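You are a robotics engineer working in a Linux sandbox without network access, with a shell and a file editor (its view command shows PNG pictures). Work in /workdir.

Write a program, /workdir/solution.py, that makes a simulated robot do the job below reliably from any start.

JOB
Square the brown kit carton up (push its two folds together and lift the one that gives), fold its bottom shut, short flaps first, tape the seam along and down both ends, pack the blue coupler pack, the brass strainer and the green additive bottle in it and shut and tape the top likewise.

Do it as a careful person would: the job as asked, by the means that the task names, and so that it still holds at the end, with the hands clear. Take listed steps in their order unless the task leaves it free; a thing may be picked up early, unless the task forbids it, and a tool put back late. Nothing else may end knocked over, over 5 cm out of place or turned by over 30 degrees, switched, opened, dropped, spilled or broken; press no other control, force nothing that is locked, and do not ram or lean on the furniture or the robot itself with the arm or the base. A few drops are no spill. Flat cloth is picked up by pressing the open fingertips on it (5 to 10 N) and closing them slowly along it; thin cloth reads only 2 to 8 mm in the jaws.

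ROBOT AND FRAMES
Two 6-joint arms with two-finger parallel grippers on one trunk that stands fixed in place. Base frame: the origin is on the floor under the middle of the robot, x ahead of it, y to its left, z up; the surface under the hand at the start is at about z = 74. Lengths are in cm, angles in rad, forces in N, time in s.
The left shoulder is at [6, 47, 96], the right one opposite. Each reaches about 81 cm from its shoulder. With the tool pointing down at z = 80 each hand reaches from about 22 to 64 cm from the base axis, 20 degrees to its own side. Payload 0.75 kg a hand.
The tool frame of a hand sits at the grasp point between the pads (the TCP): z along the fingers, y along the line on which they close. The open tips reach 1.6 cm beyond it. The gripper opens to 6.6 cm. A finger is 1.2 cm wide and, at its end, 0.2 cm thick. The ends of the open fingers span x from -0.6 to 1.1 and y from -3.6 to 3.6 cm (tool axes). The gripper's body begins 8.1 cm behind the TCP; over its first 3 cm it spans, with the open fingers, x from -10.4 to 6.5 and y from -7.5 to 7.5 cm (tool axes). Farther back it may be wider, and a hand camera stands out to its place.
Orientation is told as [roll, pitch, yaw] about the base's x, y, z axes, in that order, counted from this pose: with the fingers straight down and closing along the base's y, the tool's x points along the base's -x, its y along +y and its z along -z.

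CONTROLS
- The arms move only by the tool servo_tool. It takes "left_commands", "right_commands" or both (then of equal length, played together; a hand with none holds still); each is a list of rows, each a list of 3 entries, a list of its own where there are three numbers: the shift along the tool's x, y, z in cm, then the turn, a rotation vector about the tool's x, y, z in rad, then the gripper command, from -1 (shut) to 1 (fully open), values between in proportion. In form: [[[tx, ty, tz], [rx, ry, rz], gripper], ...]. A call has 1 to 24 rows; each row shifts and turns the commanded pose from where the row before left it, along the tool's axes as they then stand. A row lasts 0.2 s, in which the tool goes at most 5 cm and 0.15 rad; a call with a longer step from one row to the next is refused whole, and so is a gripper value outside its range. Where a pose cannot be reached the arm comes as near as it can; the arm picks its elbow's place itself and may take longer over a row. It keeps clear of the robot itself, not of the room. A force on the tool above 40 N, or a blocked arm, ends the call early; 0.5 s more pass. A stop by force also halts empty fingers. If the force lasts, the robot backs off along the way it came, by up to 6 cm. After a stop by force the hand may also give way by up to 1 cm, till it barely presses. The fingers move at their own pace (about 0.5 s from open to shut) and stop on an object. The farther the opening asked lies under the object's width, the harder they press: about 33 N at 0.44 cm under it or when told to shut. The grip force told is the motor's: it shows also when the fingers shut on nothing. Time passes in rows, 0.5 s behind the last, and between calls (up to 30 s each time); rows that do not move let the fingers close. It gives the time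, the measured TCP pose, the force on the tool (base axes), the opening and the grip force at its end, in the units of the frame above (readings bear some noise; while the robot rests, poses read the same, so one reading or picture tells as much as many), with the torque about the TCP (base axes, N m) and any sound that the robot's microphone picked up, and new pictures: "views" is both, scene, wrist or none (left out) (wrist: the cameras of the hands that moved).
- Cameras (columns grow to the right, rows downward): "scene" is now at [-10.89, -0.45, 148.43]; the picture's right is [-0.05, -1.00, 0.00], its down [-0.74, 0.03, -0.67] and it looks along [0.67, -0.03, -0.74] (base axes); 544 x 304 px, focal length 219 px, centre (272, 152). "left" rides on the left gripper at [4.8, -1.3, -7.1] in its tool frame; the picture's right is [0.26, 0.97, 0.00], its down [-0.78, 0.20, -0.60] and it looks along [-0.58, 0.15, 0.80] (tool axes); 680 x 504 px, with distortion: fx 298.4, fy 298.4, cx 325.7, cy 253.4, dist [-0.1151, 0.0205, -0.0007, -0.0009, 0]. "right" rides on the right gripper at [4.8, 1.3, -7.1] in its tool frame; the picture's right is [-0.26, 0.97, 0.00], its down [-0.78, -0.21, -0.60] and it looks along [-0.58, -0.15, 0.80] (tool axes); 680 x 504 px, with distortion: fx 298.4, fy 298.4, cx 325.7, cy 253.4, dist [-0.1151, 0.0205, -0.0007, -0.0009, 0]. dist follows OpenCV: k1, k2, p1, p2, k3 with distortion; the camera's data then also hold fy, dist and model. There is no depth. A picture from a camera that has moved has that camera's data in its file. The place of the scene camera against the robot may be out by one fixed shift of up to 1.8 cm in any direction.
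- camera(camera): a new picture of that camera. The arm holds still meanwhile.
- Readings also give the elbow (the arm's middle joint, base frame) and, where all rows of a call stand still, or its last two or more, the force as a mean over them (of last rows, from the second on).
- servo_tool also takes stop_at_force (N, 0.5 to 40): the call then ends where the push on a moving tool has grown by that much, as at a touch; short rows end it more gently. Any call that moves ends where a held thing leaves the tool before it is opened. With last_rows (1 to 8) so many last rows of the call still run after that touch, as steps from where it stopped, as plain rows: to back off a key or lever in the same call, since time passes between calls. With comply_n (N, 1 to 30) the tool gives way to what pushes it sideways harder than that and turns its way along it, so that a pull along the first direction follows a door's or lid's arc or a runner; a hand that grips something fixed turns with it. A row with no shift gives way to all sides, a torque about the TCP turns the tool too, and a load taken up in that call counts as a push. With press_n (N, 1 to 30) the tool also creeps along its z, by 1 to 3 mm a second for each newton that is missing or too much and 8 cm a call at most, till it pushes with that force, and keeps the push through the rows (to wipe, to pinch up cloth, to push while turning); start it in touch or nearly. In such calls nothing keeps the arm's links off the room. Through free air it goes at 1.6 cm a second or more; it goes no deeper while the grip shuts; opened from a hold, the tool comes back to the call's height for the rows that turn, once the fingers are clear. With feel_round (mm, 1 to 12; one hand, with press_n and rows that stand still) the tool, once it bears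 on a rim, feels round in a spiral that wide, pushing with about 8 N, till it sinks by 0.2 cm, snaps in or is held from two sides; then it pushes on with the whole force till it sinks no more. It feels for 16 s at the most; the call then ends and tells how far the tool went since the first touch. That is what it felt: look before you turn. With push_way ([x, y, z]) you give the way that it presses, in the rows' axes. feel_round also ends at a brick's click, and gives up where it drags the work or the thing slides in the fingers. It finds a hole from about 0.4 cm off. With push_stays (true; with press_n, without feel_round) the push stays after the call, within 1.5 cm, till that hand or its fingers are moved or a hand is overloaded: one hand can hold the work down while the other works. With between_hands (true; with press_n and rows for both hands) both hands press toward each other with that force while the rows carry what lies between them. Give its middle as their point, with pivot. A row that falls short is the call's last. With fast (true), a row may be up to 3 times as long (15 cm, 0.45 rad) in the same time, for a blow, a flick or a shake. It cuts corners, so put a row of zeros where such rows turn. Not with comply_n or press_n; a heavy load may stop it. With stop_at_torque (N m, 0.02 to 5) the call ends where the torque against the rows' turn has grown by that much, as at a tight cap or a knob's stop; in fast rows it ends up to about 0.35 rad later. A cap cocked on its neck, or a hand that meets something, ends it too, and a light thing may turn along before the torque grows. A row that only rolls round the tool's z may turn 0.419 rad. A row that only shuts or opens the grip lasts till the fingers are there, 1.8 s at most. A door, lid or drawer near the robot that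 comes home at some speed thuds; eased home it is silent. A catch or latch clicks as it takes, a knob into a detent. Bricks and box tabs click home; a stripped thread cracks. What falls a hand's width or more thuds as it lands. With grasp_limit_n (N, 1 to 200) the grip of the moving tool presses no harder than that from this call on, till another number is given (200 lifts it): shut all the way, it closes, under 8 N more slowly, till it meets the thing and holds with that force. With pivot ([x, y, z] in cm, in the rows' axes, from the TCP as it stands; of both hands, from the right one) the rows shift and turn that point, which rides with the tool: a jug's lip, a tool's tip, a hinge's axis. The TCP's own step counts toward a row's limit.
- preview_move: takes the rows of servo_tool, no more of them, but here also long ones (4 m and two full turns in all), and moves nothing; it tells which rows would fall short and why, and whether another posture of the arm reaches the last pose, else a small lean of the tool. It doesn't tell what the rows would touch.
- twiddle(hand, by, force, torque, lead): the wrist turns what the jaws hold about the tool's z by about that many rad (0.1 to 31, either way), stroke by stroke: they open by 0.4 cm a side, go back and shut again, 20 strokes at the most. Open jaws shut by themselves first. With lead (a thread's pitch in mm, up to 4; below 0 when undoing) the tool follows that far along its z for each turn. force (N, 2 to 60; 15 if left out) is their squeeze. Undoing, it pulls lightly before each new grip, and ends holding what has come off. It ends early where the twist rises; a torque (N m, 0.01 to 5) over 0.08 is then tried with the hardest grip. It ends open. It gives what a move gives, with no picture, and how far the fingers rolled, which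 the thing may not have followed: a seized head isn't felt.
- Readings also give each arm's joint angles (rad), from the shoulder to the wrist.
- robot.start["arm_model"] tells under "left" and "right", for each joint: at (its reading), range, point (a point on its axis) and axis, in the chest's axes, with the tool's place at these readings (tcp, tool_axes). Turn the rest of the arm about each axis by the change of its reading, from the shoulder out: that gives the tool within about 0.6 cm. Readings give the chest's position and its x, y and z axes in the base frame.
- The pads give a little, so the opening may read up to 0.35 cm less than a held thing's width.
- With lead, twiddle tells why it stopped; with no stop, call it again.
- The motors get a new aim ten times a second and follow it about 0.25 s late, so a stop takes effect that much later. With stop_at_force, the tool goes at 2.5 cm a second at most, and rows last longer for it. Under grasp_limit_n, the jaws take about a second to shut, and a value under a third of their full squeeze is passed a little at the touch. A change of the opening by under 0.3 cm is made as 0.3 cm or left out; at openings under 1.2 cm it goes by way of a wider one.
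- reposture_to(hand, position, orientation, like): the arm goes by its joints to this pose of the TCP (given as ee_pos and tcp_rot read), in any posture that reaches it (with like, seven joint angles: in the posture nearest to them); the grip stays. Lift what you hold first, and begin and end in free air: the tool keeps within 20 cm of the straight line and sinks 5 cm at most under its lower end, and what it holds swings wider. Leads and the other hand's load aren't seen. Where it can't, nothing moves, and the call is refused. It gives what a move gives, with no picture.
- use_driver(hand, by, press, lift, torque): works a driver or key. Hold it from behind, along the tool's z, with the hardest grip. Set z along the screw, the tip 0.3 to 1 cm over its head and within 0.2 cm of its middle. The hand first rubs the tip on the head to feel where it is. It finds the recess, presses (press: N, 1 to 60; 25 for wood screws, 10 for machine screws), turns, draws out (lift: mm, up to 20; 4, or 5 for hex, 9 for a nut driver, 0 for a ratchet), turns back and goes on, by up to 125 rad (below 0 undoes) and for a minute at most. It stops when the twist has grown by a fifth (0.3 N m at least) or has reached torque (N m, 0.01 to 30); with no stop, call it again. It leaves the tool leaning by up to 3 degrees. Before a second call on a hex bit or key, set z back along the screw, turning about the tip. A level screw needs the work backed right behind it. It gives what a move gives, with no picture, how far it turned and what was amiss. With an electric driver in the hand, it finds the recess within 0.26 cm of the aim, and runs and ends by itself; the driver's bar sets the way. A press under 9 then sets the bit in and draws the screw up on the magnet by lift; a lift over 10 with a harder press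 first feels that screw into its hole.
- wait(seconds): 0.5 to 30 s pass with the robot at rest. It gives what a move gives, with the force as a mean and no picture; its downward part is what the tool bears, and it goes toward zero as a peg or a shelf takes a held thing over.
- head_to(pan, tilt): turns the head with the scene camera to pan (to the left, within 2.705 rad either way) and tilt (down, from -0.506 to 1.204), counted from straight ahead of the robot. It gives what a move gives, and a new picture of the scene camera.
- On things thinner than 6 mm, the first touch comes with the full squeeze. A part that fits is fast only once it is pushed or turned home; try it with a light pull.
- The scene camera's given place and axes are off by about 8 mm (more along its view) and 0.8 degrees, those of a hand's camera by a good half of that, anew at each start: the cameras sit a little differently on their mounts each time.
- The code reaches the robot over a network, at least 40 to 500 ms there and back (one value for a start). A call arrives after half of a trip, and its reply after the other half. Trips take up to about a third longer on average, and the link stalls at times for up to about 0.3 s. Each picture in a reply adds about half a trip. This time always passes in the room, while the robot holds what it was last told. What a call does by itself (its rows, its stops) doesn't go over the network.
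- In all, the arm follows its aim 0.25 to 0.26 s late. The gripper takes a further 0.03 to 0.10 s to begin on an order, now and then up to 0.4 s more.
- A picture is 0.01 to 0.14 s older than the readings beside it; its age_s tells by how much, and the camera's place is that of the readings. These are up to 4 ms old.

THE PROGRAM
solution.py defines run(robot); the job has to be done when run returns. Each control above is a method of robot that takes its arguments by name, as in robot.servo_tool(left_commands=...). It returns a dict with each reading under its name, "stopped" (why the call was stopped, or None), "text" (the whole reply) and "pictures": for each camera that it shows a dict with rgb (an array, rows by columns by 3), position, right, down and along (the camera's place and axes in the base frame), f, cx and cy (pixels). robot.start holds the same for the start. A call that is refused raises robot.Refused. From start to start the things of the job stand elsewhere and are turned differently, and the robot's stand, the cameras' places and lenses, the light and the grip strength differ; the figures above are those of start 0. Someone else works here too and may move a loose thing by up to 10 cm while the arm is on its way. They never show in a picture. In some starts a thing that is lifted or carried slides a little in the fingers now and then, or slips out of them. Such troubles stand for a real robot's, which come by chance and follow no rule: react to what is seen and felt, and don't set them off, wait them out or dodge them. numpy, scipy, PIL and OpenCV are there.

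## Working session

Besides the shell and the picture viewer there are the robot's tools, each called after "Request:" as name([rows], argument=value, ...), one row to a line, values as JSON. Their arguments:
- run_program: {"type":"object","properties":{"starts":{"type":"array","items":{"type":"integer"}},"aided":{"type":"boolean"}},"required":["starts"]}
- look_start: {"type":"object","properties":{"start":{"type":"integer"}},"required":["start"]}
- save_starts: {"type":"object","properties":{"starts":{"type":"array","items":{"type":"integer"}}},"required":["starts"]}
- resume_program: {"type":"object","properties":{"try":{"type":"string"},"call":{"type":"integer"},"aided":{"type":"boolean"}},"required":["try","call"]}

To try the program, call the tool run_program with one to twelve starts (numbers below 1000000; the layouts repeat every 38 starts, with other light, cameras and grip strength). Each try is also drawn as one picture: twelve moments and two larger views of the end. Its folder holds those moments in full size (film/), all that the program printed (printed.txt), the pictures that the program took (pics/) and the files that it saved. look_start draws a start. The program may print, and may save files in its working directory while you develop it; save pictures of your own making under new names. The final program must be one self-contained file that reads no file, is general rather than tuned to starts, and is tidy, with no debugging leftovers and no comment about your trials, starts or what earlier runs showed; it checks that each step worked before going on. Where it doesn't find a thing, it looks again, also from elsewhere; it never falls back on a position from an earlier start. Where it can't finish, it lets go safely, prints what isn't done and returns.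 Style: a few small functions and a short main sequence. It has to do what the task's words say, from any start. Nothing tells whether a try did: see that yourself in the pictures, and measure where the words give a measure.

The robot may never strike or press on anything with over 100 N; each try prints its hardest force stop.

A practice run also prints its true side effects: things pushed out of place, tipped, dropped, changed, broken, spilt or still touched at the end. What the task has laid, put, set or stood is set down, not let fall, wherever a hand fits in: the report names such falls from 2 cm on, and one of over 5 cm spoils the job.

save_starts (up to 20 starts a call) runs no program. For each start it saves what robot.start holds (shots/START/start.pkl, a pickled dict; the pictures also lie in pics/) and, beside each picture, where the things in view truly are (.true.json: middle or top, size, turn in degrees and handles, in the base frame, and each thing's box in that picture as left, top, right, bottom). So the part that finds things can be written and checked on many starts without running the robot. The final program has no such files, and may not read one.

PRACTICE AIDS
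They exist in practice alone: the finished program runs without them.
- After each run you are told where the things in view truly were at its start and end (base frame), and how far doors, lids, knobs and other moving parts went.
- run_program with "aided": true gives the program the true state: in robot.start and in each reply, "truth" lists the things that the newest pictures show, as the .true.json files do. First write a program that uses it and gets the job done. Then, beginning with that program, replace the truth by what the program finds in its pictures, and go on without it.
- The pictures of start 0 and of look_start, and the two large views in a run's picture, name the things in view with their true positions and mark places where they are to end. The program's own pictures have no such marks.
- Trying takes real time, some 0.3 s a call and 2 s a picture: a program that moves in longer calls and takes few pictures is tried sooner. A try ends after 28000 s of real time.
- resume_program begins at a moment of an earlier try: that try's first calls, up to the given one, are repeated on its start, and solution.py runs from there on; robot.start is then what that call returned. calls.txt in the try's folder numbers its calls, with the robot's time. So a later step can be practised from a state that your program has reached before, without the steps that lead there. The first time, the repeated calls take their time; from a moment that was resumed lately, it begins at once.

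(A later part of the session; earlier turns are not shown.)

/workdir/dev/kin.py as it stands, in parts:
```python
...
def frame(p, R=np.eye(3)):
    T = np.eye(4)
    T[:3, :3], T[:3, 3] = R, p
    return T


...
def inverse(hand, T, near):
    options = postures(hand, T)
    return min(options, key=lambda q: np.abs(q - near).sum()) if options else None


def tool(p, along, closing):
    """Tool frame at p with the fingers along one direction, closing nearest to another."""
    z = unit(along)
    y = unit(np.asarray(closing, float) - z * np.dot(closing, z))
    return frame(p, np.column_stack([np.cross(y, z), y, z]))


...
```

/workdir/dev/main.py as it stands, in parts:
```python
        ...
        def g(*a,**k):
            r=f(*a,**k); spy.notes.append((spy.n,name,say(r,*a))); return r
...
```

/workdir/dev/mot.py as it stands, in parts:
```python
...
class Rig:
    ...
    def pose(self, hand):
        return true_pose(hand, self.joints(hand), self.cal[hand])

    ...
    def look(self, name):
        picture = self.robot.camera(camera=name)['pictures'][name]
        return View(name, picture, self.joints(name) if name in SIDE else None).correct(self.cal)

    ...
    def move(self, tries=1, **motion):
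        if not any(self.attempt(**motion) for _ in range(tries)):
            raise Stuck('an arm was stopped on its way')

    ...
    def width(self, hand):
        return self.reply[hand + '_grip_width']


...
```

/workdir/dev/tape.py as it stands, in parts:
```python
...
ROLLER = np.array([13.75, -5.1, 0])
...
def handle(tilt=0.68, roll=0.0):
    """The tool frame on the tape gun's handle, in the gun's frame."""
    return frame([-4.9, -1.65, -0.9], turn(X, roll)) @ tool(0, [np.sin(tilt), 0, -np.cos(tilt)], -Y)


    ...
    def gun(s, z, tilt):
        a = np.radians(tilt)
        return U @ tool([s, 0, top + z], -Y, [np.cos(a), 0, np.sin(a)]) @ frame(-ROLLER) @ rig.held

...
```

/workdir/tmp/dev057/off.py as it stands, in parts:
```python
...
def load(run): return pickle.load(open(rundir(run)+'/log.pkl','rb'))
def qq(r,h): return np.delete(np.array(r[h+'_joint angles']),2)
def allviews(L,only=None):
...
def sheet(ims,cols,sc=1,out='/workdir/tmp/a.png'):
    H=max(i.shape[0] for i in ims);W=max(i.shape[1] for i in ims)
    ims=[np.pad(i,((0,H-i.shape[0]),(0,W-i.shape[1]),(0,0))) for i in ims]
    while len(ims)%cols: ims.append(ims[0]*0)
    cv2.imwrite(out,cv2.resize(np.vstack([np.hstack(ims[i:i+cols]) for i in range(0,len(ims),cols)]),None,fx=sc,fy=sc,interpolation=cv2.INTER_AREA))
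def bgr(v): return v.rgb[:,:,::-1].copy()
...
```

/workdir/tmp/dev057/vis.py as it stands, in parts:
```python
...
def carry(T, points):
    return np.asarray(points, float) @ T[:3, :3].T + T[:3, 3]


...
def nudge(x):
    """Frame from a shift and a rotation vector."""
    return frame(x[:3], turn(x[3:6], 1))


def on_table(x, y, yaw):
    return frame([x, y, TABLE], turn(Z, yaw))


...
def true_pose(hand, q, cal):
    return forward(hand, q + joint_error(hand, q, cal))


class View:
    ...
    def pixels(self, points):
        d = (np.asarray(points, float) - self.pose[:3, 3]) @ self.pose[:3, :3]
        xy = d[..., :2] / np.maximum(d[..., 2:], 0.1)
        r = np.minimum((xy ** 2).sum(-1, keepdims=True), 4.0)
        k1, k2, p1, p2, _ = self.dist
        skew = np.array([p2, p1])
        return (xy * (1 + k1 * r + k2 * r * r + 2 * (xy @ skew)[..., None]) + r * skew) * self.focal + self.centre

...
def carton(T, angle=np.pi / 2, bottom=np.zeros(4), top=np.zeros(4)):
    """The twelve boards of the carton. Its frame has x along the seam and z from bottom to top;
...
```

Request:
run_program(starts=[7,2,3], aided=true)

```text
start 7: the program ran to its end; ended at 809 s after 334 calls; force stops 0; side effects: none; picture: runs/058_start7/film.png
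truly, at the start (base frame, cm): brown kit carton middle [41.9, -26.9, 74.2], turned -103.0 degrees; blue coupler pack middle [43.7, 16.7, 75.7], turned 71.0 degrees; brown kit carton inside top [37.1, -25.8, 81.8], turned -103.0 degrees; brass strainer middle [44.4, 6.1, 75.2], turned 60.0 degrees; green additive bottle middle [51.5, -3.3, 77.9], turned -9.0 degrees; brown kit carton back wall middle [38.6, -41.6, 75.1], turned to 178.0 degrees (shut 90.0, open 0.0); brown kit carton back top flap middle [47.7, -43.6, 75.1], turned to 0.0 degrees (shut 90.0, open 0.0); brown kit carton front top flap middle [51.1, -29.0, 74.2], turned to 0.0 degrees (shut 90.0, open 0.0); brown kit carton left wall middle [42.7, -23.5, 74.8], turned to 2.0 degrees (shut 90.0, open 0.0); brown kit carton left top flap middle [51.5, -25.5, 74.8], turned to 0.0 degrees (shut 90.0, open 0.0); brown kit carton back bottom flap middle [29.4, -39.5, 75.1], turned to 0.0 degrees (shut 90.0, open 0.0); brown kit carton front bottom flap middle [32.8, -24.8, 74.2], turned to 0.0 degrees (shut 90.0, open 0.0); brown kit carton left bottom flap middle [33.9, -21.5, 74.8], turned to 0.0 degrees (shut 90.0, open 0.0); leaflet middle [72.9, -30.0, 87.3], turned -90.0 degrees; red tape gun middle [36.4, -63.8, 76.9], turned 5.0 degrees
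truly, at the end (base frame, cm): brown kit carton middle [34.9, -11.7, 79.7], turned 157.0 degrees; blue coupler pack middle [41.4, -6.8, 76.4], turned 70.0 degrees; brown kit carton inside top [38.0, -4.7, 74.8], turned 157.0 degrees; brass strainer middle [32.6, -5.4, 75.8], turned -21.0 degrees; green additive bottle middle [37.3, -0.8, 78.3], turned 71.0 degrees; red tape gun middle [37.0, -64.0, 76.9], turned 6.0 degrees; brown kit carton front top flap middle [36.4, -8.2, 85.3], turned to 90.5 degrees (shut 90.0, open 0.0); brown kit carton left top flap middle [44.5, -7.6, 84.5], turned to 95.9 degrees (shut 90.0, open 0.0); leaflet middle [72.9, -30.0, 87.3], turned -90.0 degrees; brown kit carton left wall middle [48.0, -9.0, 79.7], turned to 88.2 degrees (shut 90.0, open 0.0)
truly, parts that move: brown kit carton back wall turns from 90 (shut) to 0 (open) degrees: 178 at the start, 45 to 178 on the way, 91.8 at the end; brown kit carton back top flap turns from 90 (shut) to 0 (open) degrees: 0 at the start, -98.6 to 90.5 on the way, 90.5 at the end; brown kit carton front top flap turns from 90 (shut) to 0 (open) degrees: 0 at the start, -96.2 to 90.5 on the way, 90.5 at the end; brown kit carton left wall turns from 90 (shut) to 0 (open) degrees: 2 at the start, 2 to 135 on the way, 88.2 at the end; brown kit carton left top flap turns from 90 (shut) to 0 (open) degrees: 0 at the start, -0.1 to 163.1 on the way, 95.9 at the end; brown kit carton back bottom flap turns from 90 (shut) to 0 (open) degrees: 0 at the start, 0 to 90.6 on the way, 90 at the end; brown kit carton front bottom flap turns from 90 (shut) to 0 (open) degrees: 0 at the start, 0 to 90.6 on the way, 90 at the end; brown kit carton left bottom flap turns from 90 (shut) to 0 (open) degrees: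 0 at the start, -0.1 to 169.7 on the way, 89.7 at the end
[1@10] [2@62] [3@94] [4@111]   STOPPED 118 stopped in row 4 (left hand): the held thing left the tool; the commanded pose is now the measured one
[5@179] [6@197] [7@206] [8@268]   STOPPED 274 stopped in row 4 (left hand): the held thing left the tool; the commanded pose is now the measured one
[end@334]
[ 0.26  0.   -0.28] [0.25 0.25 0.25 0.   0.   0.   0.   0.25] [0.] [-0.03  0.   -2.24] [0. 0. 0. 0. 0. 0. 0. 0.] [0.]

start 2: the program ran to its end; ended at 588 s after 268 calls; force stops 0; side effects: none; picture: runs/058_start2/film.png
truly, at the start (base frame, cm): brown kit carton middle [44.3, -7.4, 74.2], turned -65.0 degrees; blue coupler pack middle [35.1, 26.2, 75.7], turned -92.0 degrees; brown kit carton inside top [39.8, -9.5, 81.8], turned -65.0 degrees; brass strainer middle [43.2, 18.4, 75.2], turned 28.0 degrees; green additive bottle middle [54.5, 10.9, 77.9], turned 151.0 degrees; brown kit carton left bottom flap middle [34.7, -7.9, 74.8], turned to 0.0 degrees (shut 90.0, open 0.0); brown kit carton front bottom flap middle [35.8, -11.3, 74.2], turned to 0.0 degrees (shut 90.0, open 0.0); brown kit carton back bottom flap middle [42.0, -24.9, 75.1], turned to 0.0 degrees (shut 90.0, open 0.0); brown kit carton left wall middle [42.8, -4.2, 74.8], turned to 2.0 degrees (shut 90.0, open 0.0); brown kit carton back wall middle [50.5, -21.0, 75.1], turned to 178.0 degrees (shut 90.0, open 0.0); brown kit carton left top flap middle [51.0, -0.5, 74.8], turned to 0.0 degrees (shut 90.0, open 0.0); brown kit carton front top flap middle [52.8, -3.5, 74.2], turned to 0.0 degrees (shut 90.0, open 0.0); brown kit carton back top flap middle [59.1, -17.1, 75.1], turned to 0.0 degrees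 (shut 90.0, open 0.0); red tape gun middle [46.4, -43.8, 76.9], turned 5.0 degrees
truly, at the end (base frame, cm): brown kit carton middle [38.0, -11.0, 87.1], turned -11.0 degrees; blue coupler pack middle [35.1, 38.5, 75.7], turned -90.0 degrees; brown kit carton inside top [39.5, -3.5, 92.1], turned -11.0 degrees; brass strainer middle [45.8, 38.4, 75.2], turned 0.0 degrees; green additive bottle middle [56.9, 38.3, 77.9], turned 178.0 degrees; red tape gun middle [46.8, -44.1, 76.9], turned 6.0 degrees; brown kit carton front bottom flap middle [38.7, -7.3, 92.7], turned to 90.4 degrees (shut 90.0, open 0.0); brown kit carton front top flap middle [38.0, -11.1, 77.8], turned to -0.9 degrees (shut 90.0, open 0.0); brown kit carton back wall middle [41.6, 3.9, 87.1], turned to 92.6 degrees (shut 90.0, open 0.0); brown kit carton right wall middle [50.8, -5.7, 87.1], turned to 87.4 degrees (shut 90.0, open 0.0); brown kit carton left bottom flap middle [32.5, -2.3, 92.1], turned to 92.9 degrees (shut 90.0, open 0.0)
truly, parts that move: brown kit carton left bottom flap turns from 90 (shut) to 0 (open) degrees: 0 at the start, 0 to 154.5 on the way, 92.9 at the end; brown kit carton front bottom flap turns from 90 (shut) to 0 (open) degrees: 0 at the start, 0 to 90.4 on the way, 90.4 at the end; brown kit carton back bottom flap turns from 90 (shut) to 0 (open) degrees: 0 at the start, 0 to 90.4 on the way, 90.4 at the end; brown kit carton left wall turns from 90 (shut) to 0 (open) degrees: 2 at the start, 2 to 135 on the way, 87.4 at the end; brown kit carton back wall turns from 90 (shut) to 0 (open) degrees: 178 at the start, 45 to 178 on the way, 92.6 at the end; brown kit carton left top flap turns from 90 (shut) to 0 (open) degrees: 0 at the start, 0 to 0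 on the way, -0 at the end; brown kit carton front top flap turns from 90 (shut) to 0 (open) degrees: 0 at the start, -1.2 to 2.6 on the way, -0.9 at the end; brown kit carton back top flap turns from 90 (shut) to 0 (open) degrees: 0 at the start, -0.5 to 2.1 on the way, 1.9 at the end
[1@10] [2@56] [3@90] [4@107]   STOPPED 114 stopped in row 4 (right hand): the held thing left the tool; the commanded pose is now the measured one
Trouble: the tape was not cut.
  at 168 ['shut:1360']
Trouble: the right hand cannot reach [ 59.2  -6.9 113.6].
  at 197 ['shut:1360', 'tape:1295']
Trouble: the right hand cannot reach [ 59.1  -6.7 113.6].
  at 228 ['shut:1360', 'tape:1295']
Trouble: the right hand cannot reach [ 59.1  -6.7 113.6].
  at 256 ['shut:1360', 'tape:1295']
GAVE UP
[-0.14  0.   -3.35]

start 3: the program ran to its end; ended at 889 s after 430 calls; force stops 0; side effects: none; picture: runs/058_start3/film.png
truly, at the start (base frame, cm): brown kit carton middle [46.1, -12.1, 74.2], turned -84.0 degrees; blue coupler pack middle [63.1, 7.6, 75.7], turned 50.0 degrees; brown kit carton inside top [41.2, -12.6, 81.8], turned -84.0 degrees; brass strainer middle [46.7, 13.8, 75.2], turned -69.0 degrees; green additive bottle middle [30.9, 22.1, 77.9], turned 95.0 degrees; brown kit carton left bottom flap middle [36.8, -9.5, 74.8], turned to 0.0 degrees (shut 90.0, open 0.0); brown kit carton left wall middle [45.7, -8.6, 74.8], turned to 2.0 degrees (shut 90.0, open 0.0); brown kit carton front bottom flap middle [36.8, -13.0, 74.2], turned to 0.0 degrees (shut 90.0, open 0.0); brown kit carton left top flap middle [54.7, -7.6, 74.8], turned to 0.0 degrees (shut 90.0, open 0.0); brown kit carton back bottom flap middle [38.3, -27.9, 75.1], turned to 0.0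 degrees (shut 90.0, open 0.0); brown kit carton front top flap middle [55.4, -11.1, 74.2], turned to 0.0 degrees (shut 90.0, open 0.0); brown kit carton back wall middle [47.6, -27.0, 75.1], turned to 178.0 degrees (shut 90.0, open 0.0); brown kit carton back top flap middle [57.0, -26.0, 75.1], turned to 0.0 degrees (shut 90.0, open 0.0)
truly, at the end (base frame, cm): brown kit carton middle [34.2, -11.6, 79.7], turned 156.0 degrees; blue coupler pack middle [40.7, -6.3, 76.4], turned 69.0 degrees; brown kit carton inside top [37.4, -4.6, 74.8], turned 156.0 degrees; brass strainer middle [31.7, -5.9, 75.8], turned -23.0 degrees; green additive bottle middle [36.4, -0.9, 78.2], turned -111.0 degrees; red tape gun middle [47.6, -54.2, 76.9], turned 6.0 degrees; brown kit carton front top flap middle [35.8, -8.1, 85.3], turned to 90.4 degrees (shut 90.0, open 0.0); brown kit carton left top flap middle [43.7, -7.6, 84.5], turned to 96.4 degrees (shut 90.0, open 0.0); brown kit carton left wall middle [47.3, -9.0, 79.7], turned to 87.5 degrees (shut 90.0, open 0.0)
truly, parts that move: brown kit carton left bottom flap turns from 90 (shut) to 0 (open) degrees: 0 at the start, 0 to 172 on the way, 89.7 at the end; brown kit carton left wall turns from 90 (shut) to 0 (open) degrees: 2 at the start, 2 to 135 on the way, 87.5 at the end; brown kit carton front bottom flap turns from 90 (shut) to 0 (open) degrees: 0 at the start, 0 to 90.5 on the way, 90 at the end; brown kit carton left top flap turns from 90 (shut) to 0 (open) degrees: 0 at the start, 0 to 165.2 on the way, 96.4 at the end; brown kit carton back bottom flap turns from 90 (shut) to 0 (open) degrees: 0 at the start, 0 to 90.5 on the way, 90 at the end; brown kit carton front top flap turns from 90 (shut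) to 0 (open) degrees: 0 at the start, -102.1 to 90.5 on the way, 90.4 at the end; brown kit carton back wall turns from 90 (shut) to 0 (open) degrees: 178 at the start, 45 to 178 on the way, 92.5 at the end; brown kit carton back top flap turns from 90 (shut) to 0 (open) degrees: 0 at the start, -97.3 to 90.5 on the way, 90.5 at the end
[1@10] [2@66] [3@100] [4@117]   STOPPED 124 stopped in row 3 (left hand): the held thing left the tool; the commanded pose is now the measured one
  STOPPED 127 stopped in row 1 (left hand): the held thing left the tool; the commanded pose is now the measured one
  STOPPED 134 stopped in row 1 (left hand): the held thing left the tool; the commanded pose is now the measured one
[5@192] [6@210] [7@219] Trouble: the blue coupler pack was not grasped.
  at 231 ['pack:1206']
[8@299]   STOPPED 305 stopped in row 3 (left hand): the held thing left the tool; the commanded pose is now the measured one
  STOPPED 312 stopped in row 1 (left hand): the held thing left the tool; the commanded pose is now the measured one
  STOPPED 315 stopped in row 1 (left hand): the held thing left the tool; the commanded pose is now the measured one
  STOPPED 316 stopped (left hand): the held thing left the tool; the commanded pose is now the measured one
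  STOPPED 365 stopped in row 18 (right hand): the held thing left the tool; the commanded pose is now the measured one
Trouble: an arm was stopped on its way.
  at 367 ['shut:1360', 'tape:1329', 'put_gun_back:1262', 'travel:464']
[end@430]
[ 0.  0. -0.] [0.25 0.   0.   0.   0.   0.   0.   0.25] [-0.25] [ 0.03  0.   -1.2 ] [ 0.01  0.   -0.28] [0. 0. 0. 0. 0. 0. 0. 0.] [0.25]
```

```bash
cd /workdir; cat > dev/gun.py <<'E'
# usage: gun.py run a b : believed roller in carton frame; true gun centre in nominal gun frame
exec(open('/workdir/dev/off.py').read())
L=load(sys.argv[1])
for e in L[1:]:
    r=e['r']
    if not int(sys.argv[2])<=e['n']<=int(sys.argv[3]) or 'right_joint angles' not in r: continue
    t={t['name']:t for t in r.get('truth',[])}; g=t.get('red tape gun'); b=t.get('brown kit carton inside')
    U=on_table(*e['rig']['carton'][:3]); c=e['rig']['cal']; H=e['rig']['held']; H=handle() if H is None else H; T=true_pose('right',qq(r,'right'),c['right'])
    G=inv(U)@T@inv(H); A=inv(U)@true_pose('right',e['rig']['goal']['right'],c['right'])@inv(H)
    f=lambda v:' '.join('%.1f'%x for x in v)
    print(e['n'],'t%d'%r['t'],f(carry(G,ROLLER)),'|e',f(carry(G,ROLLER)-carry(A,ROLLER)),'|F',*(U[:3,:3].T@r['right_wrist_force']).round().astype(int),'w',r['right_grip_width'],int(r['right_grasp_force']),'|g',f(carry(handle()@inv(T),np.add(g['centre'],[.5,0,0]))) if g else '', '|b %s %d'%(f((b.get('centre') or b.get('top'))[:2]),b['yaw']) if b else '',r.get('heard','')[:14])
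E
python3 dev/gun.py 58.2 137 174; echo; python3 dev/gun.py 58.3 335 343;  python3 dev/gun.py 58.3 361 367; python3 dev/gun.py 58.7 296 304
```

```text
137 t283 35.9 -31.6 2.6 |e -0.1 -0.0 -0.2 |F 1 1 -4 w 6.6 0 |g 0.4 -0.1 0.1 |b 38.0 -4.6 -21 
138 t285 35.9 -31.7 2.8 |e -0.0 -0.1 -0.0 |F 2 0 -4 w 6.6 0 |g 0.3 -0.0 -0.0 |b 38.0 -4.6 -21 
139 t287 35.8 -31.6 2.7 |e -0.2 0.0 -0.1 |F 2 1 0 w 2.2 24 |g 0.4 -0.1 -0.0 |b 37.9 -4.6 -21 
140 t289 35.6 -31.8 13.6 |e -0.0 0.1 -0.0 |F 3 1 -8 w 2.2 24 |g 0.6 0.0 -0.7 |b 37.9 -4.6 -21 
142 t295 13.0 2.3 35.8 |e -0.1 -0.0 0.4 |F -7 -3 -5 w 2.2 25 |g -0.3 -0.0 -1.5 |b 37.9 -4.6 -21 
143 t299 16.1 0.1 21.3 |e 0.1 0.1 0.4 |F -7 -7 -9 w 2.2 24 |g -0.2 0.6 -1.2 |b 37.9 -4.5 -21 
144 t302 14.8 0.0 12.7 |e 0.0 0.0 -0.4 |F 4 4 -2 w 2.2 25 |g -0.2 0.7 -1.2 |b 37.9 -4.5 -21 
146 t305 13.5 0.1 13.5 |e 0.0 0.1 0.4 |F -5 -6 -6 w 2.2 24 |g -0.2 0.7 -1.2 |b 37.9 -4.5 -21 
147 t307 11.9 0.1 12.4 |e -0.6 0.1 -0.7 |F 9 6 -3 w 2.2 25 |g -0.3 0.7 -1.2 |b 37.8 -4.5 -21 
148 t309 11.7 0.3 15.6 |e -0.8 0.3 -0.0 |F -1 -7 -9 w 2.2 25 |g -0.2 0.7 -1.3 |b 37.8 -4.5 -21 
149 t311 13.6 -0.0 13.5 |e 0.1 -0.0 0.4 |F 1 2 -2 w 2.2 25 |g -0.1 0.8 -1.1 |b 37.8 -4.5 -21 
150 t312 11.2 0.2 12.5 |e -1.3 0.2 -0.6 |F 10 6 -1 w 2.25 24 |g -0.3 0.9 -1.2 |b 37.8 -4.5 -21 
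151 t314 10.9 0.3 15.8 |e -1.6 0.3 0.2 |F -3 -6 -8 w 2.25 25 |g -0.3 0.9 -1.2 |b 37.7 -4.5 -21 rip
152 t316 11.0 0.5 19.0 |e -1.5 0.5 0.4 |F -3 -8 -9 w 2.25 25 |g -0.2 0.9 -1.2 |b 37.7 -4.5 -21 rip
153 t319 8.7 0.6 20.5 |e -0.8 0.6 0.4 |F 6 6 4 w 2.2 24 |g 0.1 0.6 -1.4 |b 37.7 -4.5 -21 rip
154 t321 8.3 0.4 20.5 |e -0.2 0.4 0.6 |F 4 7 9 w 2.2 24 |g 0.1 0.6 -1.3 |b 37.7 -4.5 -21 rip
155 t324 4.9 0.2 20.4 |e 0.9 0.2 0.5 |F 4 6 9 w 2.2 25 |g 0.1 0.6 -1.4 |b 37.7 -4.5 -21 rip
156 t326 4.8 0.2 20.5 |e 0.8 0.2 0.6 |F 3 5 8 w 2.2 25 |g 0.2 0.6 -1.4 |b 37.7 -4.5 -21 
157 t328 4.8 0.1 20.4 |e 0.8 0.1 0.5 |F 2 3 9 w 2.2 25 |g 0.1 0.6 -1.4 |b 37.7 -4.5 -21 rip
158 t333 -7.9 0.1 20.1 |e 0.5 0.1 0.3 |F 1 1 6 w 2.2 25 |g 0.3 0.5 -1.5 |b 37.7 -4.5 -21 rip, rip, rip,
159 t336 -10.4 -0.0 19.9 |e 0.1 -0.0 -0.1 |F 3 -5 0 w 2.2 24 |g 0.3 0.4 -1.6 |b 37.7 -4.5 -21 rip
160 t338 -12.8 -0.0 19.6 |e -0.1 -0.0 0.2 |F 3 -5 -5 w 2.2 25 |g 0.5 0.2 -1.6 |b 37.7 -4.5 -21 rip
161 t340 -13.2 -0.1 17.3 |e -0.3 -0.1 0.0 |F -1 1 -3 w 2.2 25 |g 0.5 0.1 -1.6 |b 37.7 -4.5 -21 
162 t342 -12.1 -0.0 17.3 |e 0.4 -0.0 0.0 |F -7 6 -4 w 2.27 25 |g 0.8 -0.2 -1.6 |b 37.7 -4.5 -21 
163 t344 -11.9 -0.1 13.5 |e 0.6 -0.1 0.4 |F -5 1 -2 w 2.33 25 |g 0.8 -0.3 -1.6 |b 37.7 -4.5 -21 rip
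164 t346 -11.6 -0.0 13.2 |e 0.9 -0.0 0.1 |F -6 5 -4 w 2.33 24 |g 0.8 -0.2 -1.5 |b 37.7 -4.5 -21 
165 t348 -12.1 0.2 13.3 |e 0.4 0.2 0.2 |F -8 5 -2 w 2.33 24 |g 0.8 -0.2 -1.4 |b 37.7 -4.5 -21 
166 t349 -12.5 0.1 13.4 |e 0.2 0.1 0.3 |F -9 3 0 w 2.33 24 |g 0.7 -0.1 -1.4 |b 37.7 -4.5 -21 
167 t351 -13.0 0.4 13.7 |e -0.0 0.4 0.6 |F -9 5 1 w 2.33 25 |g 0.7 -0.1 -1.3 |b 37.7 -4.5 -21 
168 t353 -13.4 0.6 14.1 |e -0.2 0.6 1.0 |F -10 3 2 w 2.35 25 |g 0.7 -0.0 -1.3 |b 37.7 -4.5 -21 
169 t354 -12.2 0.5 14.2 |e 1.0 0.5 1.1 |F -1 3 -2 w 2.35 24 |g 0.6 0.0 -1.4 |b 39.0 -4.4 -15 
170 t355 -12.2 0.5 14.1 |e 0.1 -0.0 -0.1 |F 0 1 -2 w 2.3 25 |g 0.7 0.1 -1.7 |b 39.8 -4.2 -11 
171 t361 -13.5 3.9 29.1 |e 0.1 0.1 0.0 |F 0 0 -1 w 2.2 24 |g 0.2 -0.5 -1.7 |b 39.8 -4.2 -11 snap
172 t366 36.3 -32.0 10.2 |e 0.1 -0.2 -0.1 |F 1 -1 -2 w 2.2 25 |g 1.0 -0.0 -0.8 |b 39.8 -4.2 -11 
173 t369 36.4 -31.5 0.1 |e 0.4 0.3 0.5 |F -4 -1 1 w 2.2 24 |g 0.8 -0.0 -0.2 |b 39.8 -4.2 -11 
174 t370 36.4 -31.6 2.9 |e 0.2 0.2 -0.1 |F -2 0 2 w 6.6 0 |g 1.0 -0.2 -0.1 |b 39.8 -4.2 -11 

335 t672 43.7 -37.5 2.8 |e -0.3 0.3 -0.1 |F -2 0 -3 w 6.6 0 |g 0.5 -0.1 0.1 |b 37.7 -4.9 156 
336 t674 43.8 -37.6 2.8 |e -0.2 0.1 -0.1 |F -1 0 0 w 2.2 27 |g 0.3 0.2 0.0 |b 37.7 -4.9 156 
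337 t676 43.6 -37.9 13.6 |e -0.0 0.1 -0.1 |F 3 -1 -7 w 2.17 27 |g 0.5 0.1 -0.3 |b 37.7 -4.9 156 
339 t682 15.6 -1.9 22.5 |e -0.2 0.0 0.3 |F -5 -3 -4 w 2.17 28 |g 0.2 -0.1 -0.3 |b 37.7 -4.9 156 
340 t685 16.2 0.1 13.8 |e 0.2 0.1 0.3 |F -5 -5 -6 w 2.17 28 |g 0.1 -0.2 -0.4 |b 37.7 -4.9 156 
341 t687 15.2 0.3 6.1 |e 0.4 0.3 0.4 |F 0 0 -3 w 2.17 27 |g 0.0 -0.1 -0.4 |b 37.7 -4.9 156 
343 t689 13.4 0.1 5.6 |e -0.1 0.1 -0.1 |F -1 0 -7 w 2.17 27 |g 0.1 -0.2 -0.4 |b 37.7 -4.9 156 
361 t729 -0.8 -27.9 22.5 |e 0.2 -0.0 0.5 |F -1 3 -2 w 2.26 27 |g 0.1 -0.5 0.2 |b 37.6 -4.9 156 
362 t730 -0.8 -28.2 22.3 |e 0.2 -0.3 0.3 |F 0 2 -3 w 2.26 27 |g 0.1 -0.4 0.1 |b 37.6 -4.8 156 
363 t731 -0.8 -28.1 22.3 |e 0.2 -0.3 0.3 |F 0 1 -3 w 2.26 28 |g 0.1 -0.4 0.1 |b 37.6 -4.8 156 
364 t737 -1.6 -5.8 25.4 |e 0.2 0.1 -0.1 |F 1 -1 -2 w 2.2 28 |g 0.4 -0.2 -0.4 |b 37.6 -4.8 156 
365 t742 44.1 -38.5 13.3 |e 0.4 -0.3 0.7 |F 0 0 0 w 0.0 19 |g 2.3 0.1 -9.5 |b 37.6 -4.8 156 thud
366 t743 44.1 -38.5 13.3 |e 0.4 -0.3 0.8 |F -1 0 1 w 0.0 19 |g 2.2 0.1 -9.6 |b 37.6 -4.8 156 
367 t743 44.0 -38.4 13.3 |e -0.1 0.1 -0.1 |F -1 1 -2 w 0.0 18 |g 2.3 -0.0 -9.5 |b 37.6 -4.8 156 
296 t705 36.9 -52.3 2.9 |e 0.1 0.1 -0.0 |F -4 1 5 w 2.2 33 |g 0.9 0.0 0.0 |b 38.0 -4.7 156 
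297 t707 36.3 -52.4 13.5 |e -0.1 0.2 -0.2 |F 4 -1 -7 w 2.16 32 |g 1.0 0.0 -0.6 |b 38.0 -4.7 156 
299 t714 21.8 -13.9 18.9 |e 0.1 0.2 0.3 |F -4 0 -5 w 2.16 33 |g -0.2 -0.4 -1.5 |b 38.0 -4.7 156 
300 t717 16.2 -0.1 13.9 |e 0.2 -0.1 0.4 |F -4 -4 -6 w 2.16 32 |g -0.5 0.6 -1.1 |b 38.0 -4.7 156 
301 t720 15.0 -0.1 6.0 |e 0.2 -0.1 0.3 |F 0 -1 -2 w 2.16 33 |g -0.5 0.5 -1.2 |b 38.0 -4.7 156 
303 t723 13.7 0.1 6.0 |e 0.2 0.1 0.3 |F -3 -4 -5 w 2.16 33 |g -0.6 0.6 -1.1 |b 38.0 -4.7 156 
304 t724 12.2 -0.0 5.2 |e -0.3 -0.0 -0.4 |F 9 6 -4 w 2.2 33 |g -0.5 0.6 -1.1 |b 38.0 -4.7 156 rip
```

```bash
cd /workdir; cat >> dev/off.py <<'E'
def rows_of(L,n,h):
    """true tool frames and joints commanded in call n"""
    i=[k for k,e in enumerate(L) if e.get('n')==n][0]; e=L[i]; A=e['rig']['aim'][h]; q=e['rig']['goal'][h]; out=[]
    for r in e['kw'].get(h+'_commands',[])[::-1]:
        p=inverse(h,A,q); q=q if p is None else p; out.append((true_pose(h,q,e['rig']['cal'][h]),q)); A=A@inv(nudge(np.r_[r[0],r[1]]))
    return out[::-1]
def at(L,n): return [e for e in L if e.get('n')==n][0]
def truth(e): return {t['name'].replace('brown kit carton ',''):t for t in e['r'].get('truth',[])}
E
python3 - <<'E'
exec(open('/workdir/dev/off.py').read())
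L=load('58.7')
for n in (297,299,300,301):
    for T,q in rows_of(L,n,'right')[::4]:
        G=T@inv(handle()); print(n,'down in G',-G[2,:3],'tcp',T[:3,3].round(),'roller',carry(G,ROLLER).round(),q)
L=load('58.3')
for e in L[1:]:
    if 222<e['n']<233: t=truth(e).get('blue coupler pack'); print(e['n'],t and (t['centre'],t['yaw'],t['tilt']),e['rig']['kit']['blue coupler pack'][:3,3],e['r'].get('left_ee_pos'),e['r'].get('left_grip_width'),list(e['r'].get('pictures',[])))
E
python3 dev/gun.py 58.7 140 146; python3 dev/gun.py 58.3 153 160; python3 dev/gun.py 58.2 194 197
```

```text
297 down in G [-0.05  0.02 -1.  ] tcp [ 32. -67.  78.] roller [ 51. -68.  80.] [-1.    0.37  2.5   1.73  0.61  0.34]
297 down in G [-0.16  0.02 -0.99] tcp [ 32. -67.  83.] roller [ 51. -68.  87.] [-1.06  0.23  2.53  1.62  0.72  0.45]
299 down in G [-0.24  0.1  -0.97] tcp [ 32. -67.  87.] roller [ 51. -68.  93.] [-1.09  0.08  2.55  1.57  0.77  0.51]
299 down in G [-0.23  0.33 -0.92] tcp [ 37. -67.  91.] roller [ 54. -63.  97.] [-0.97  0.05  2.43  1.51  0.78  0.39]
299 down in G [-0.12  0.54 -0.83] tcp [ 43. -64.  92.] roller [ 57. -53.  97.] [-0.79  0.1   2.27  1.41  0.79  0.23]
299 down in G [ 0.03  0.72 -0.7 ] tcp [ 48. -60.  95.] roller [ 57. -44.  97.] [-0.63  0.13  2.12  1.32  0.8   0.06]
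299 down in G [ 0.24  0.81 -0.53] tcp [ 52. -55.  98.] roller [ 56. -36.  97.] [-0.45  0.15  1.97  1.22  0.81 -0.11]
299 down in G [ 0.46  0.82 -0.35] tcp [ 56. -48. 101.] roller [ 54. -30.  95.] [-0.28  0.18  1.81  1.13  0.82 -0.28]
300 down in G [ 0.68  0.71 -0.18] tcp [ 58. -40. 104.] roller [ 52. -25.  94.] [-0.1   0.22  1.66  1.03  0.83 -0.46]
300 down in G [ 0.85  0.52 -0.05] tcp [ 59. -31. 106.] roller [ 52. -21.  92.] [ 0.08  0.27  1.49  0.92  0.84 -0.65]
300 down in G [0.97 0.25 0.04] tcp [ 58. -22. 108.] roller [ 52. -16.  91.] [ 0.27  0.33  1.33  0.82  0.86 -0.84]
300 down in G [ 1.   -0.05  0.07] tcp [ 55. -12. 111.] roller [ 53. -11.  92.] [ 0.46  0.39  1.16  0.71  0.87 -1.04]
301 down in G [ 1.   -0.02  0.03] tcp [ 56. -12. 107.] roller [ 53. -11.  88.] [ 0.46  0.44  1.2   0.74  0.84 -1.07]
301 down in G [1.   0.02 0.03] tcp [ 56. -12. 101.] roller [ 52. -11.  82.] [ 0.45  0.48  1.32  0.85  0.75 -1.21]
223 ([56.7, 36.2, 75.7], 89.0, 0) [57.09 35.55 75.7 ] [42.83, 10.47, 102.66] 6.6 []
224 ([56.7, 36.2, 75.7], 89.0, 0) [57.09 35.55 75.7 ] [35.32, -1.75, 99.05] 6.6 ['left']
225 ([56.7, 36.2, 75.7], 89.0, 0) [57.09 35.55 75.7 ] [56.25, 37.44, 85.21] 6.6 ['left']
226 ([59.4, 29.0, 75.7], 88.0, 0) [57.21 35.53 75.7 ] [56.34, 36.14, 80.2] 6.6 []
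227 ([59.6, 28.4, 75.7], 88.0, 0) [57.21 35.53 75.7 ] [56.14, 36.29, 79.49] 6.6 []
228 ([59.6, 28.4, 75.7], 88.0, 0) [57.21 35.53 75.7 ] [56.52, 36.3, 79.74] 6.6 []
229 ([59.6, 28.4, 75.7], 88.0, 0) [57.21 35.53 75.7 ] [56.2, 36.4, 79.57] 6.6 []
230 ([59.6, 28.4, 75.7], 88.0, 0) [57.21 35.53 75.7 ] [56.37, 35.56, 76.62] 6.6 []
231 ([59.6, 28.4, 75.7], 88.0, 0) [57.21 35.53 75.7 ] [56.26, 35.54, 76.43] 0.0 []
232 ([59.6, 28.4, 75.7], 88.0, 0) [57.21 35.53 75.7 ] [56.22, 35.51, 76.42] 0.0 []
140 t300 33.3 -54.9 2.9 |e 0.2 -0.0 -0.0 |F -2 1 5 w 2.16 33 |g 0.8 -0.0 0.0 |b 37.5 -4.3 -21 
141 t303 32.7 -55.0 13.5 |e -0.0 0.1 -0.2 |F 4 -2 -7 w 2.16 32 |g 0.8 0.1 -0.3 |b 37.5 -4.3 -21 
143 t309 22.2 -14.8 22.8 |e -0.0 0.2 0.3 |F -5 0 -5 w 2.16 33 |g -0.5 -0.3 -1.1 |b 37.5 -4.3 -21 
144 t313 15.9 -0.1 21.7 |e -0.1 -0.1 0.8 |F -4 -4 -6 w 2.16 33 |g -0.5 0.6 -0.6 |b 37.5 -4.3 -21 
145 t315 15.0 0.0 12.9 |e 0.2 0.0 -0.2 |F 3 3 -3 w 2.16 33 |g -0.6 0.6 -0.6 |b 37.5 -4.3 -21 
153 t268 41.0 -40.7 3.0 |e 0.1 -0.1 0.1 |F 4 -1 0 w 2.17 28 |g 0.1 0.3 -0.0 |b 37.3 -4.1 -23 
154 t270 40.5 -40.8 13.7 |e 0.1 0.1 -0.0 |F 4 1 -7 w 2.17 28 |g -0.0 0.2 -0.1 |b 37.3 -4.0 -23 
156 t276 14.7 -1.0 31.5 |e 0.1 0.1 0.3 |F -5 -2 -5 w 2.17 27 |g -0.3 -0.1 -0.2 |b 37.3 -4.0 -23 
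157 t280 16.0 -0.2 21.3 |e -0.0 -0.2 0.4 |F -6 -6 -8 w 2.17 27 |g -0.5 -0.1 -0.2 |b 37.3 -4.0 -23 
158 t282 15.2 -0.2 13.2 |e 0.4 -0.2 0.1 |F 2 3 -2 w 2.17 28 |g -0.4 -0.2 -0.3 |b 37.2 -4.0 -23 
160 t284 13.7 -0.0 12.6 |e 0.2 -0.0 -0.5 |F 6 7 -2 w 2.17 27 |g -0.4 -0.2 -0.2 |b 37.2 -4.0 -23 
194 t422 29.4 -38.2 2.7 |e -0.0 0.1 -0.1 |F -3 0 2 w 6.6 0 |g 0.3 -0.1 -0.0  
195 t424 29.5 -38.2 2.7 |e 0.1 0.1 -0.1 |F -3 0 3 w 2.2 24 |g 0.2 -0.0 0.0  
196 t427 28.9 -38.5 13.6 |e -0.0 0.0 -0.0 |F 5 1 -8 w 2.2 25 |g 0.4 -0.0 -0.8  
```

```bash
cd /workdir; python3 - <<'E'
exec(open('/workdir/dev/off.py').read())
ims=[]
L=load('58.2'); V=allviews(L,range(144,182)); print([(v.n,v.name) for v in V])
def crop(v,p,w):
    u=v.pixels(p); return cv2.resize(cv2.getRectSubPix(bgr(v),(w,w),tuple(u)),(420,420),interpolation=cv2.INTER_CUBIC)
ims+=[crop(V[0],[52,-10,98],110),crop(V[1],[35,-4,88],130)]
L=load('58.7'); print(*[n for n in L[0]['notes'] if n[1]=='unpacked'],sep='\n'); V=allviews(L,range(262,335)); print([(v.n,v.name[0]) for v in V])
ims+=[crop([v for v in V if v.name=='left'][0],[37,-2,76],330),crop(V[-2],[35,-4,82],120),crop(V[-1],[46,-8,82],330)]
L=load('58.3'); V=allviews(L,range(420,431)); ims+=[crop(V[-1],[46,-8,82],330)]
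sheet(ims,3)
E
```

```text
[(145, 'scene')]Traceback (most recent call last):
  File "<stdin>", line 6, in <module>
IndexError: list index out of range
```

View /workdir/tmp/a.png

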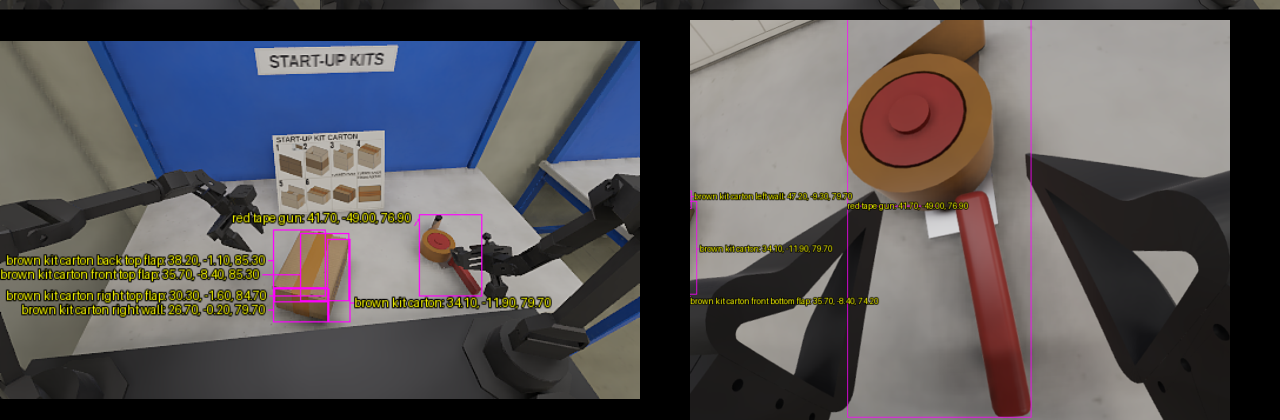

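```bash
cd /workdir; cat >> dev/off.py <<'E'
def crop(v,p,w,size=420):
    u=v.pixels(p); im=cv2.resize(cv2.getRectSubPix(bgr(v),(w,w),tuple(u)),(size,size),interpolation=cv2.INTER_CUBIC); cv2.putText(im,'%s%s'%(v.n,v.name[0]),(3,18),0,.6,(0,255,255),2); return im
E
rm tmp/a.png; python3 - <<'E'
exec(open('/workdir/dev/off.py').read())
ims=[]
L=load('58.2'); V=allviews(L,range(144,192))
ims+=[crop(V[0],[52,-10,98],110),crop(V[1],[35,-4,88],130)]
L=load('58.7'); print(*[n for n in L[0]['notes'] if n[1]=='unpacked'],sep='\n'); V=allviews(L,range(262,335))
ims+=[crop([v for v in V if v.name=='left'][0],[37,-2,76],330),crop(V[-2],[35,-4,82],120),crop(V[-1],[46,-8,82],330)]
L=load('58.3'); V=allviews(L,range(420,431)); ims+=[crop(V[-1],[46,-8,82],330)]
sheet(ims,3)
E
```

```text
(211, 'unpacked', '[]')
(228, 'unpacked', '[[4.4, -0.8, -1.6]]')
(247, 'unpacked', '[[4.4, -0.8, -1.6], [-4.3, -2.5, 0.0]]')
(267, 'unpacked', '[[4.4, -0.8, -1.6], [-4.4, -2.4, 0.1], [-1.4, 3.4, 1.6]]')
```

View /workdir/tmp/a.png

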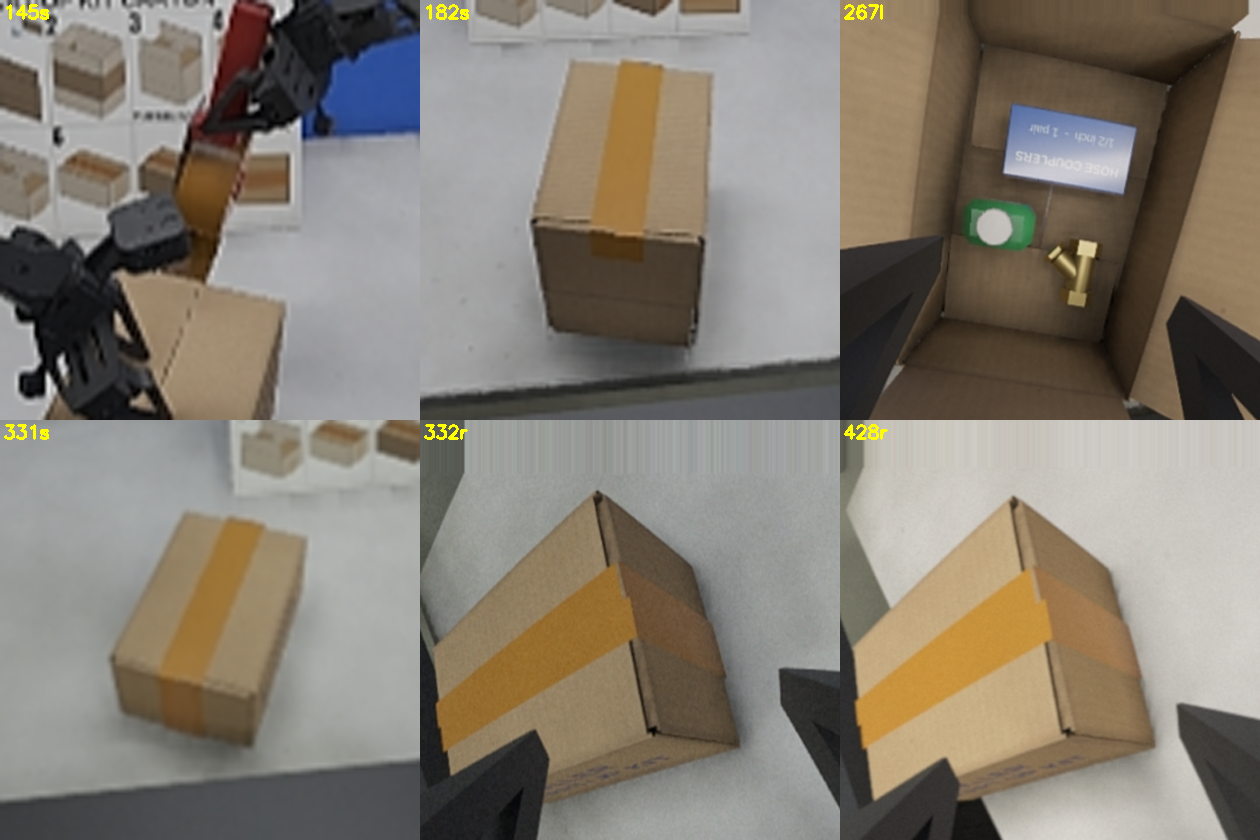

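```bash
cd /workdir; python3 - <<'E'
exec(open('/workdir/dev/off.py').read())
for run,ns in (('58.2',(139,140,142,143,144,147,151,155,159,161,162,163,164,165,166,168)),('58.7',(296,297,299,301,304,309,315,316,317,318,319))):
  L=load(run)
  for n in ns:
    e=at(L,n); g=truth(e)['red tape gun']; T=true_pose('right',qq(e['r'],'right'),e['rig']['cal']['right'])
    o=[]
    for H in (handle(),e['rig']['held'] if e['rig']['held'] is not None else handle()):
        G=T@inv(H); o+=['%.0f %.0f'%(np.degrees(np.arctan2(G[1,0],G[0,0])),np.degrees(np.arccos(G[2,2])))]
    print(n,'true',g['yaw'],g['tilt'],'nominal',o[0],'held',o[1],e['r']['right_grip_width'],e['r'].get('heard','')[:5])
print(g)
E
cat > dev/e25.py <<'E'
def main(rig,spy):
    def say(tag):
        g=spy.truth['red tape gun']; T=rig.pose('right'); G=T@inv(handle())
        print(spy.n,tag,'g',carry(inv(G),np.add(g['centre'],[.5,0,0])).round(1),g['yaw'],g['tilt'],'nom %.0f %.0f'%(np.degrees(np.arctan2(G[1,0],G[0,0])),np.degrees(np.arccos(G[2,2]))),rig.width('right'),np.round(U[:3,:3].T@rig.reply['right_wrist_force']),rig.heard)
    def gun(s, z, tilt):
        a = np.radians(tilt)
        return U @ tool([s, 0, top + z], -Y, [np.cos(a), 0, np.sin(a)]) @ frame(-ROLLER) @ rig.held
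    def roll(stops, push=(0, 0, 0), speed=3.5,views='none'):
        rig.move(speed=speed, rest=1,views=views, push={'right': U[:3, :3] @ push}, right=[gun(*stop) for stop in stops]); say(str(stops[-1]))
        return 'snap' in rig.heard
    top=18.9; U=on_table(*rig.carton[:3])
    (roll([(-12.5,-5.8,56)],5*X,views='both') or roll([(-12.5,-5.8,42)],5*X,views='both') or roll([(-12.7,-5.8,36)],5*X) or roll([(-12.7,-7,36)],5*X,views='both')
     or roll([(-12.7,-7,36)],9*X) or roll([(-14,-7,30)],0*X) or roll([(-15,-7,10)],0*X,views='both') or roll([(-15,-9,10)],0*X) or roll([(-15,-4,10)],0*X))
    rig.look('scene')
E
NODRY=1 ./mk -r 58.2 163 e25
```

```text
139 true 5.0 0 nominal 6 2 held 6 2 2.2 
140 true 5.0 2 nominal 6 11 held 6 11 2.2 
142 true 102.0 93 nominal 113 90 held 113 90 2.2 
143 true 67.0 101 nominal 27 90 held 27 90 2.2 
144 true 87.0 100 nominal 164 90 held 164 90 2.2 
147 true 167.0 89 nominal -133 79 held 168 89 2.2 
151 true 151.0 90 nominal -139 80 held 160 90 2.25 rip
155 true -21.0 90 nominal -65 81 held -15 91 2.2 rip
159 true -22.0 90 nominal -35 83 held -20 90 2.2 rip
161 true -21.0 90 nominal -32 84 held -20 90 2.2 
162 true -23.0 90 nominal -33 84 held -20 89 2.27 
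163 true -23.0 90 nominal -33 84 held -21 89 2.33 rip
164 true -24.0 89 nominal -34 82 held -21 88 2.33 
165 true -25.0 89 nominal -34 82 held -20 89 2.33 
166 true -25.0 89 nominal -36 81 held -19 89 2.33 
168 true -26.0 89 nominal -39 82 held -16 91 2.35 
296 true 6.0 0 nominal 6 0 held 6 0 2.2 
297 true 7.0 4 nominal 6 10 held 6 10 2.16 
299 true 102.0 80 nominal 110 76 held 110 76 2.16 
301 true 90.0 97 nominal 156 90 held 156 90 2.16 
304 true 160.0 90 nominal -141 83 held 163 90 2.2 rip
309 true -17.0 91 nominal -61 83 held -23 90 2.16 rip
315 true -22.0 91 nominal -32 86 held -23 90 2.16 
316 true -22.0 90 nominal -32 86 held -24 89 2.2 rip
317 true -22.0 90 nominal -32 86 held -23 89 2.2 rip
318 true -22.0 90 nominal -33 84 held -24 89 2.24 snap,
319 true -21.0 91 nominal -32 85 held -23 90 2.24 
{'name': 'red tape gun', 'centre': [16.6, 4.3, 94.8], 'size': [30.7, 12.5, 5.8], 'yaw': -21.0, 'tilt': 91, 'foot_top_z': [79.4, 110.3], 'handles': [[9.3, 7.0, 100.4]]}
resume runs/058_start2 163
```

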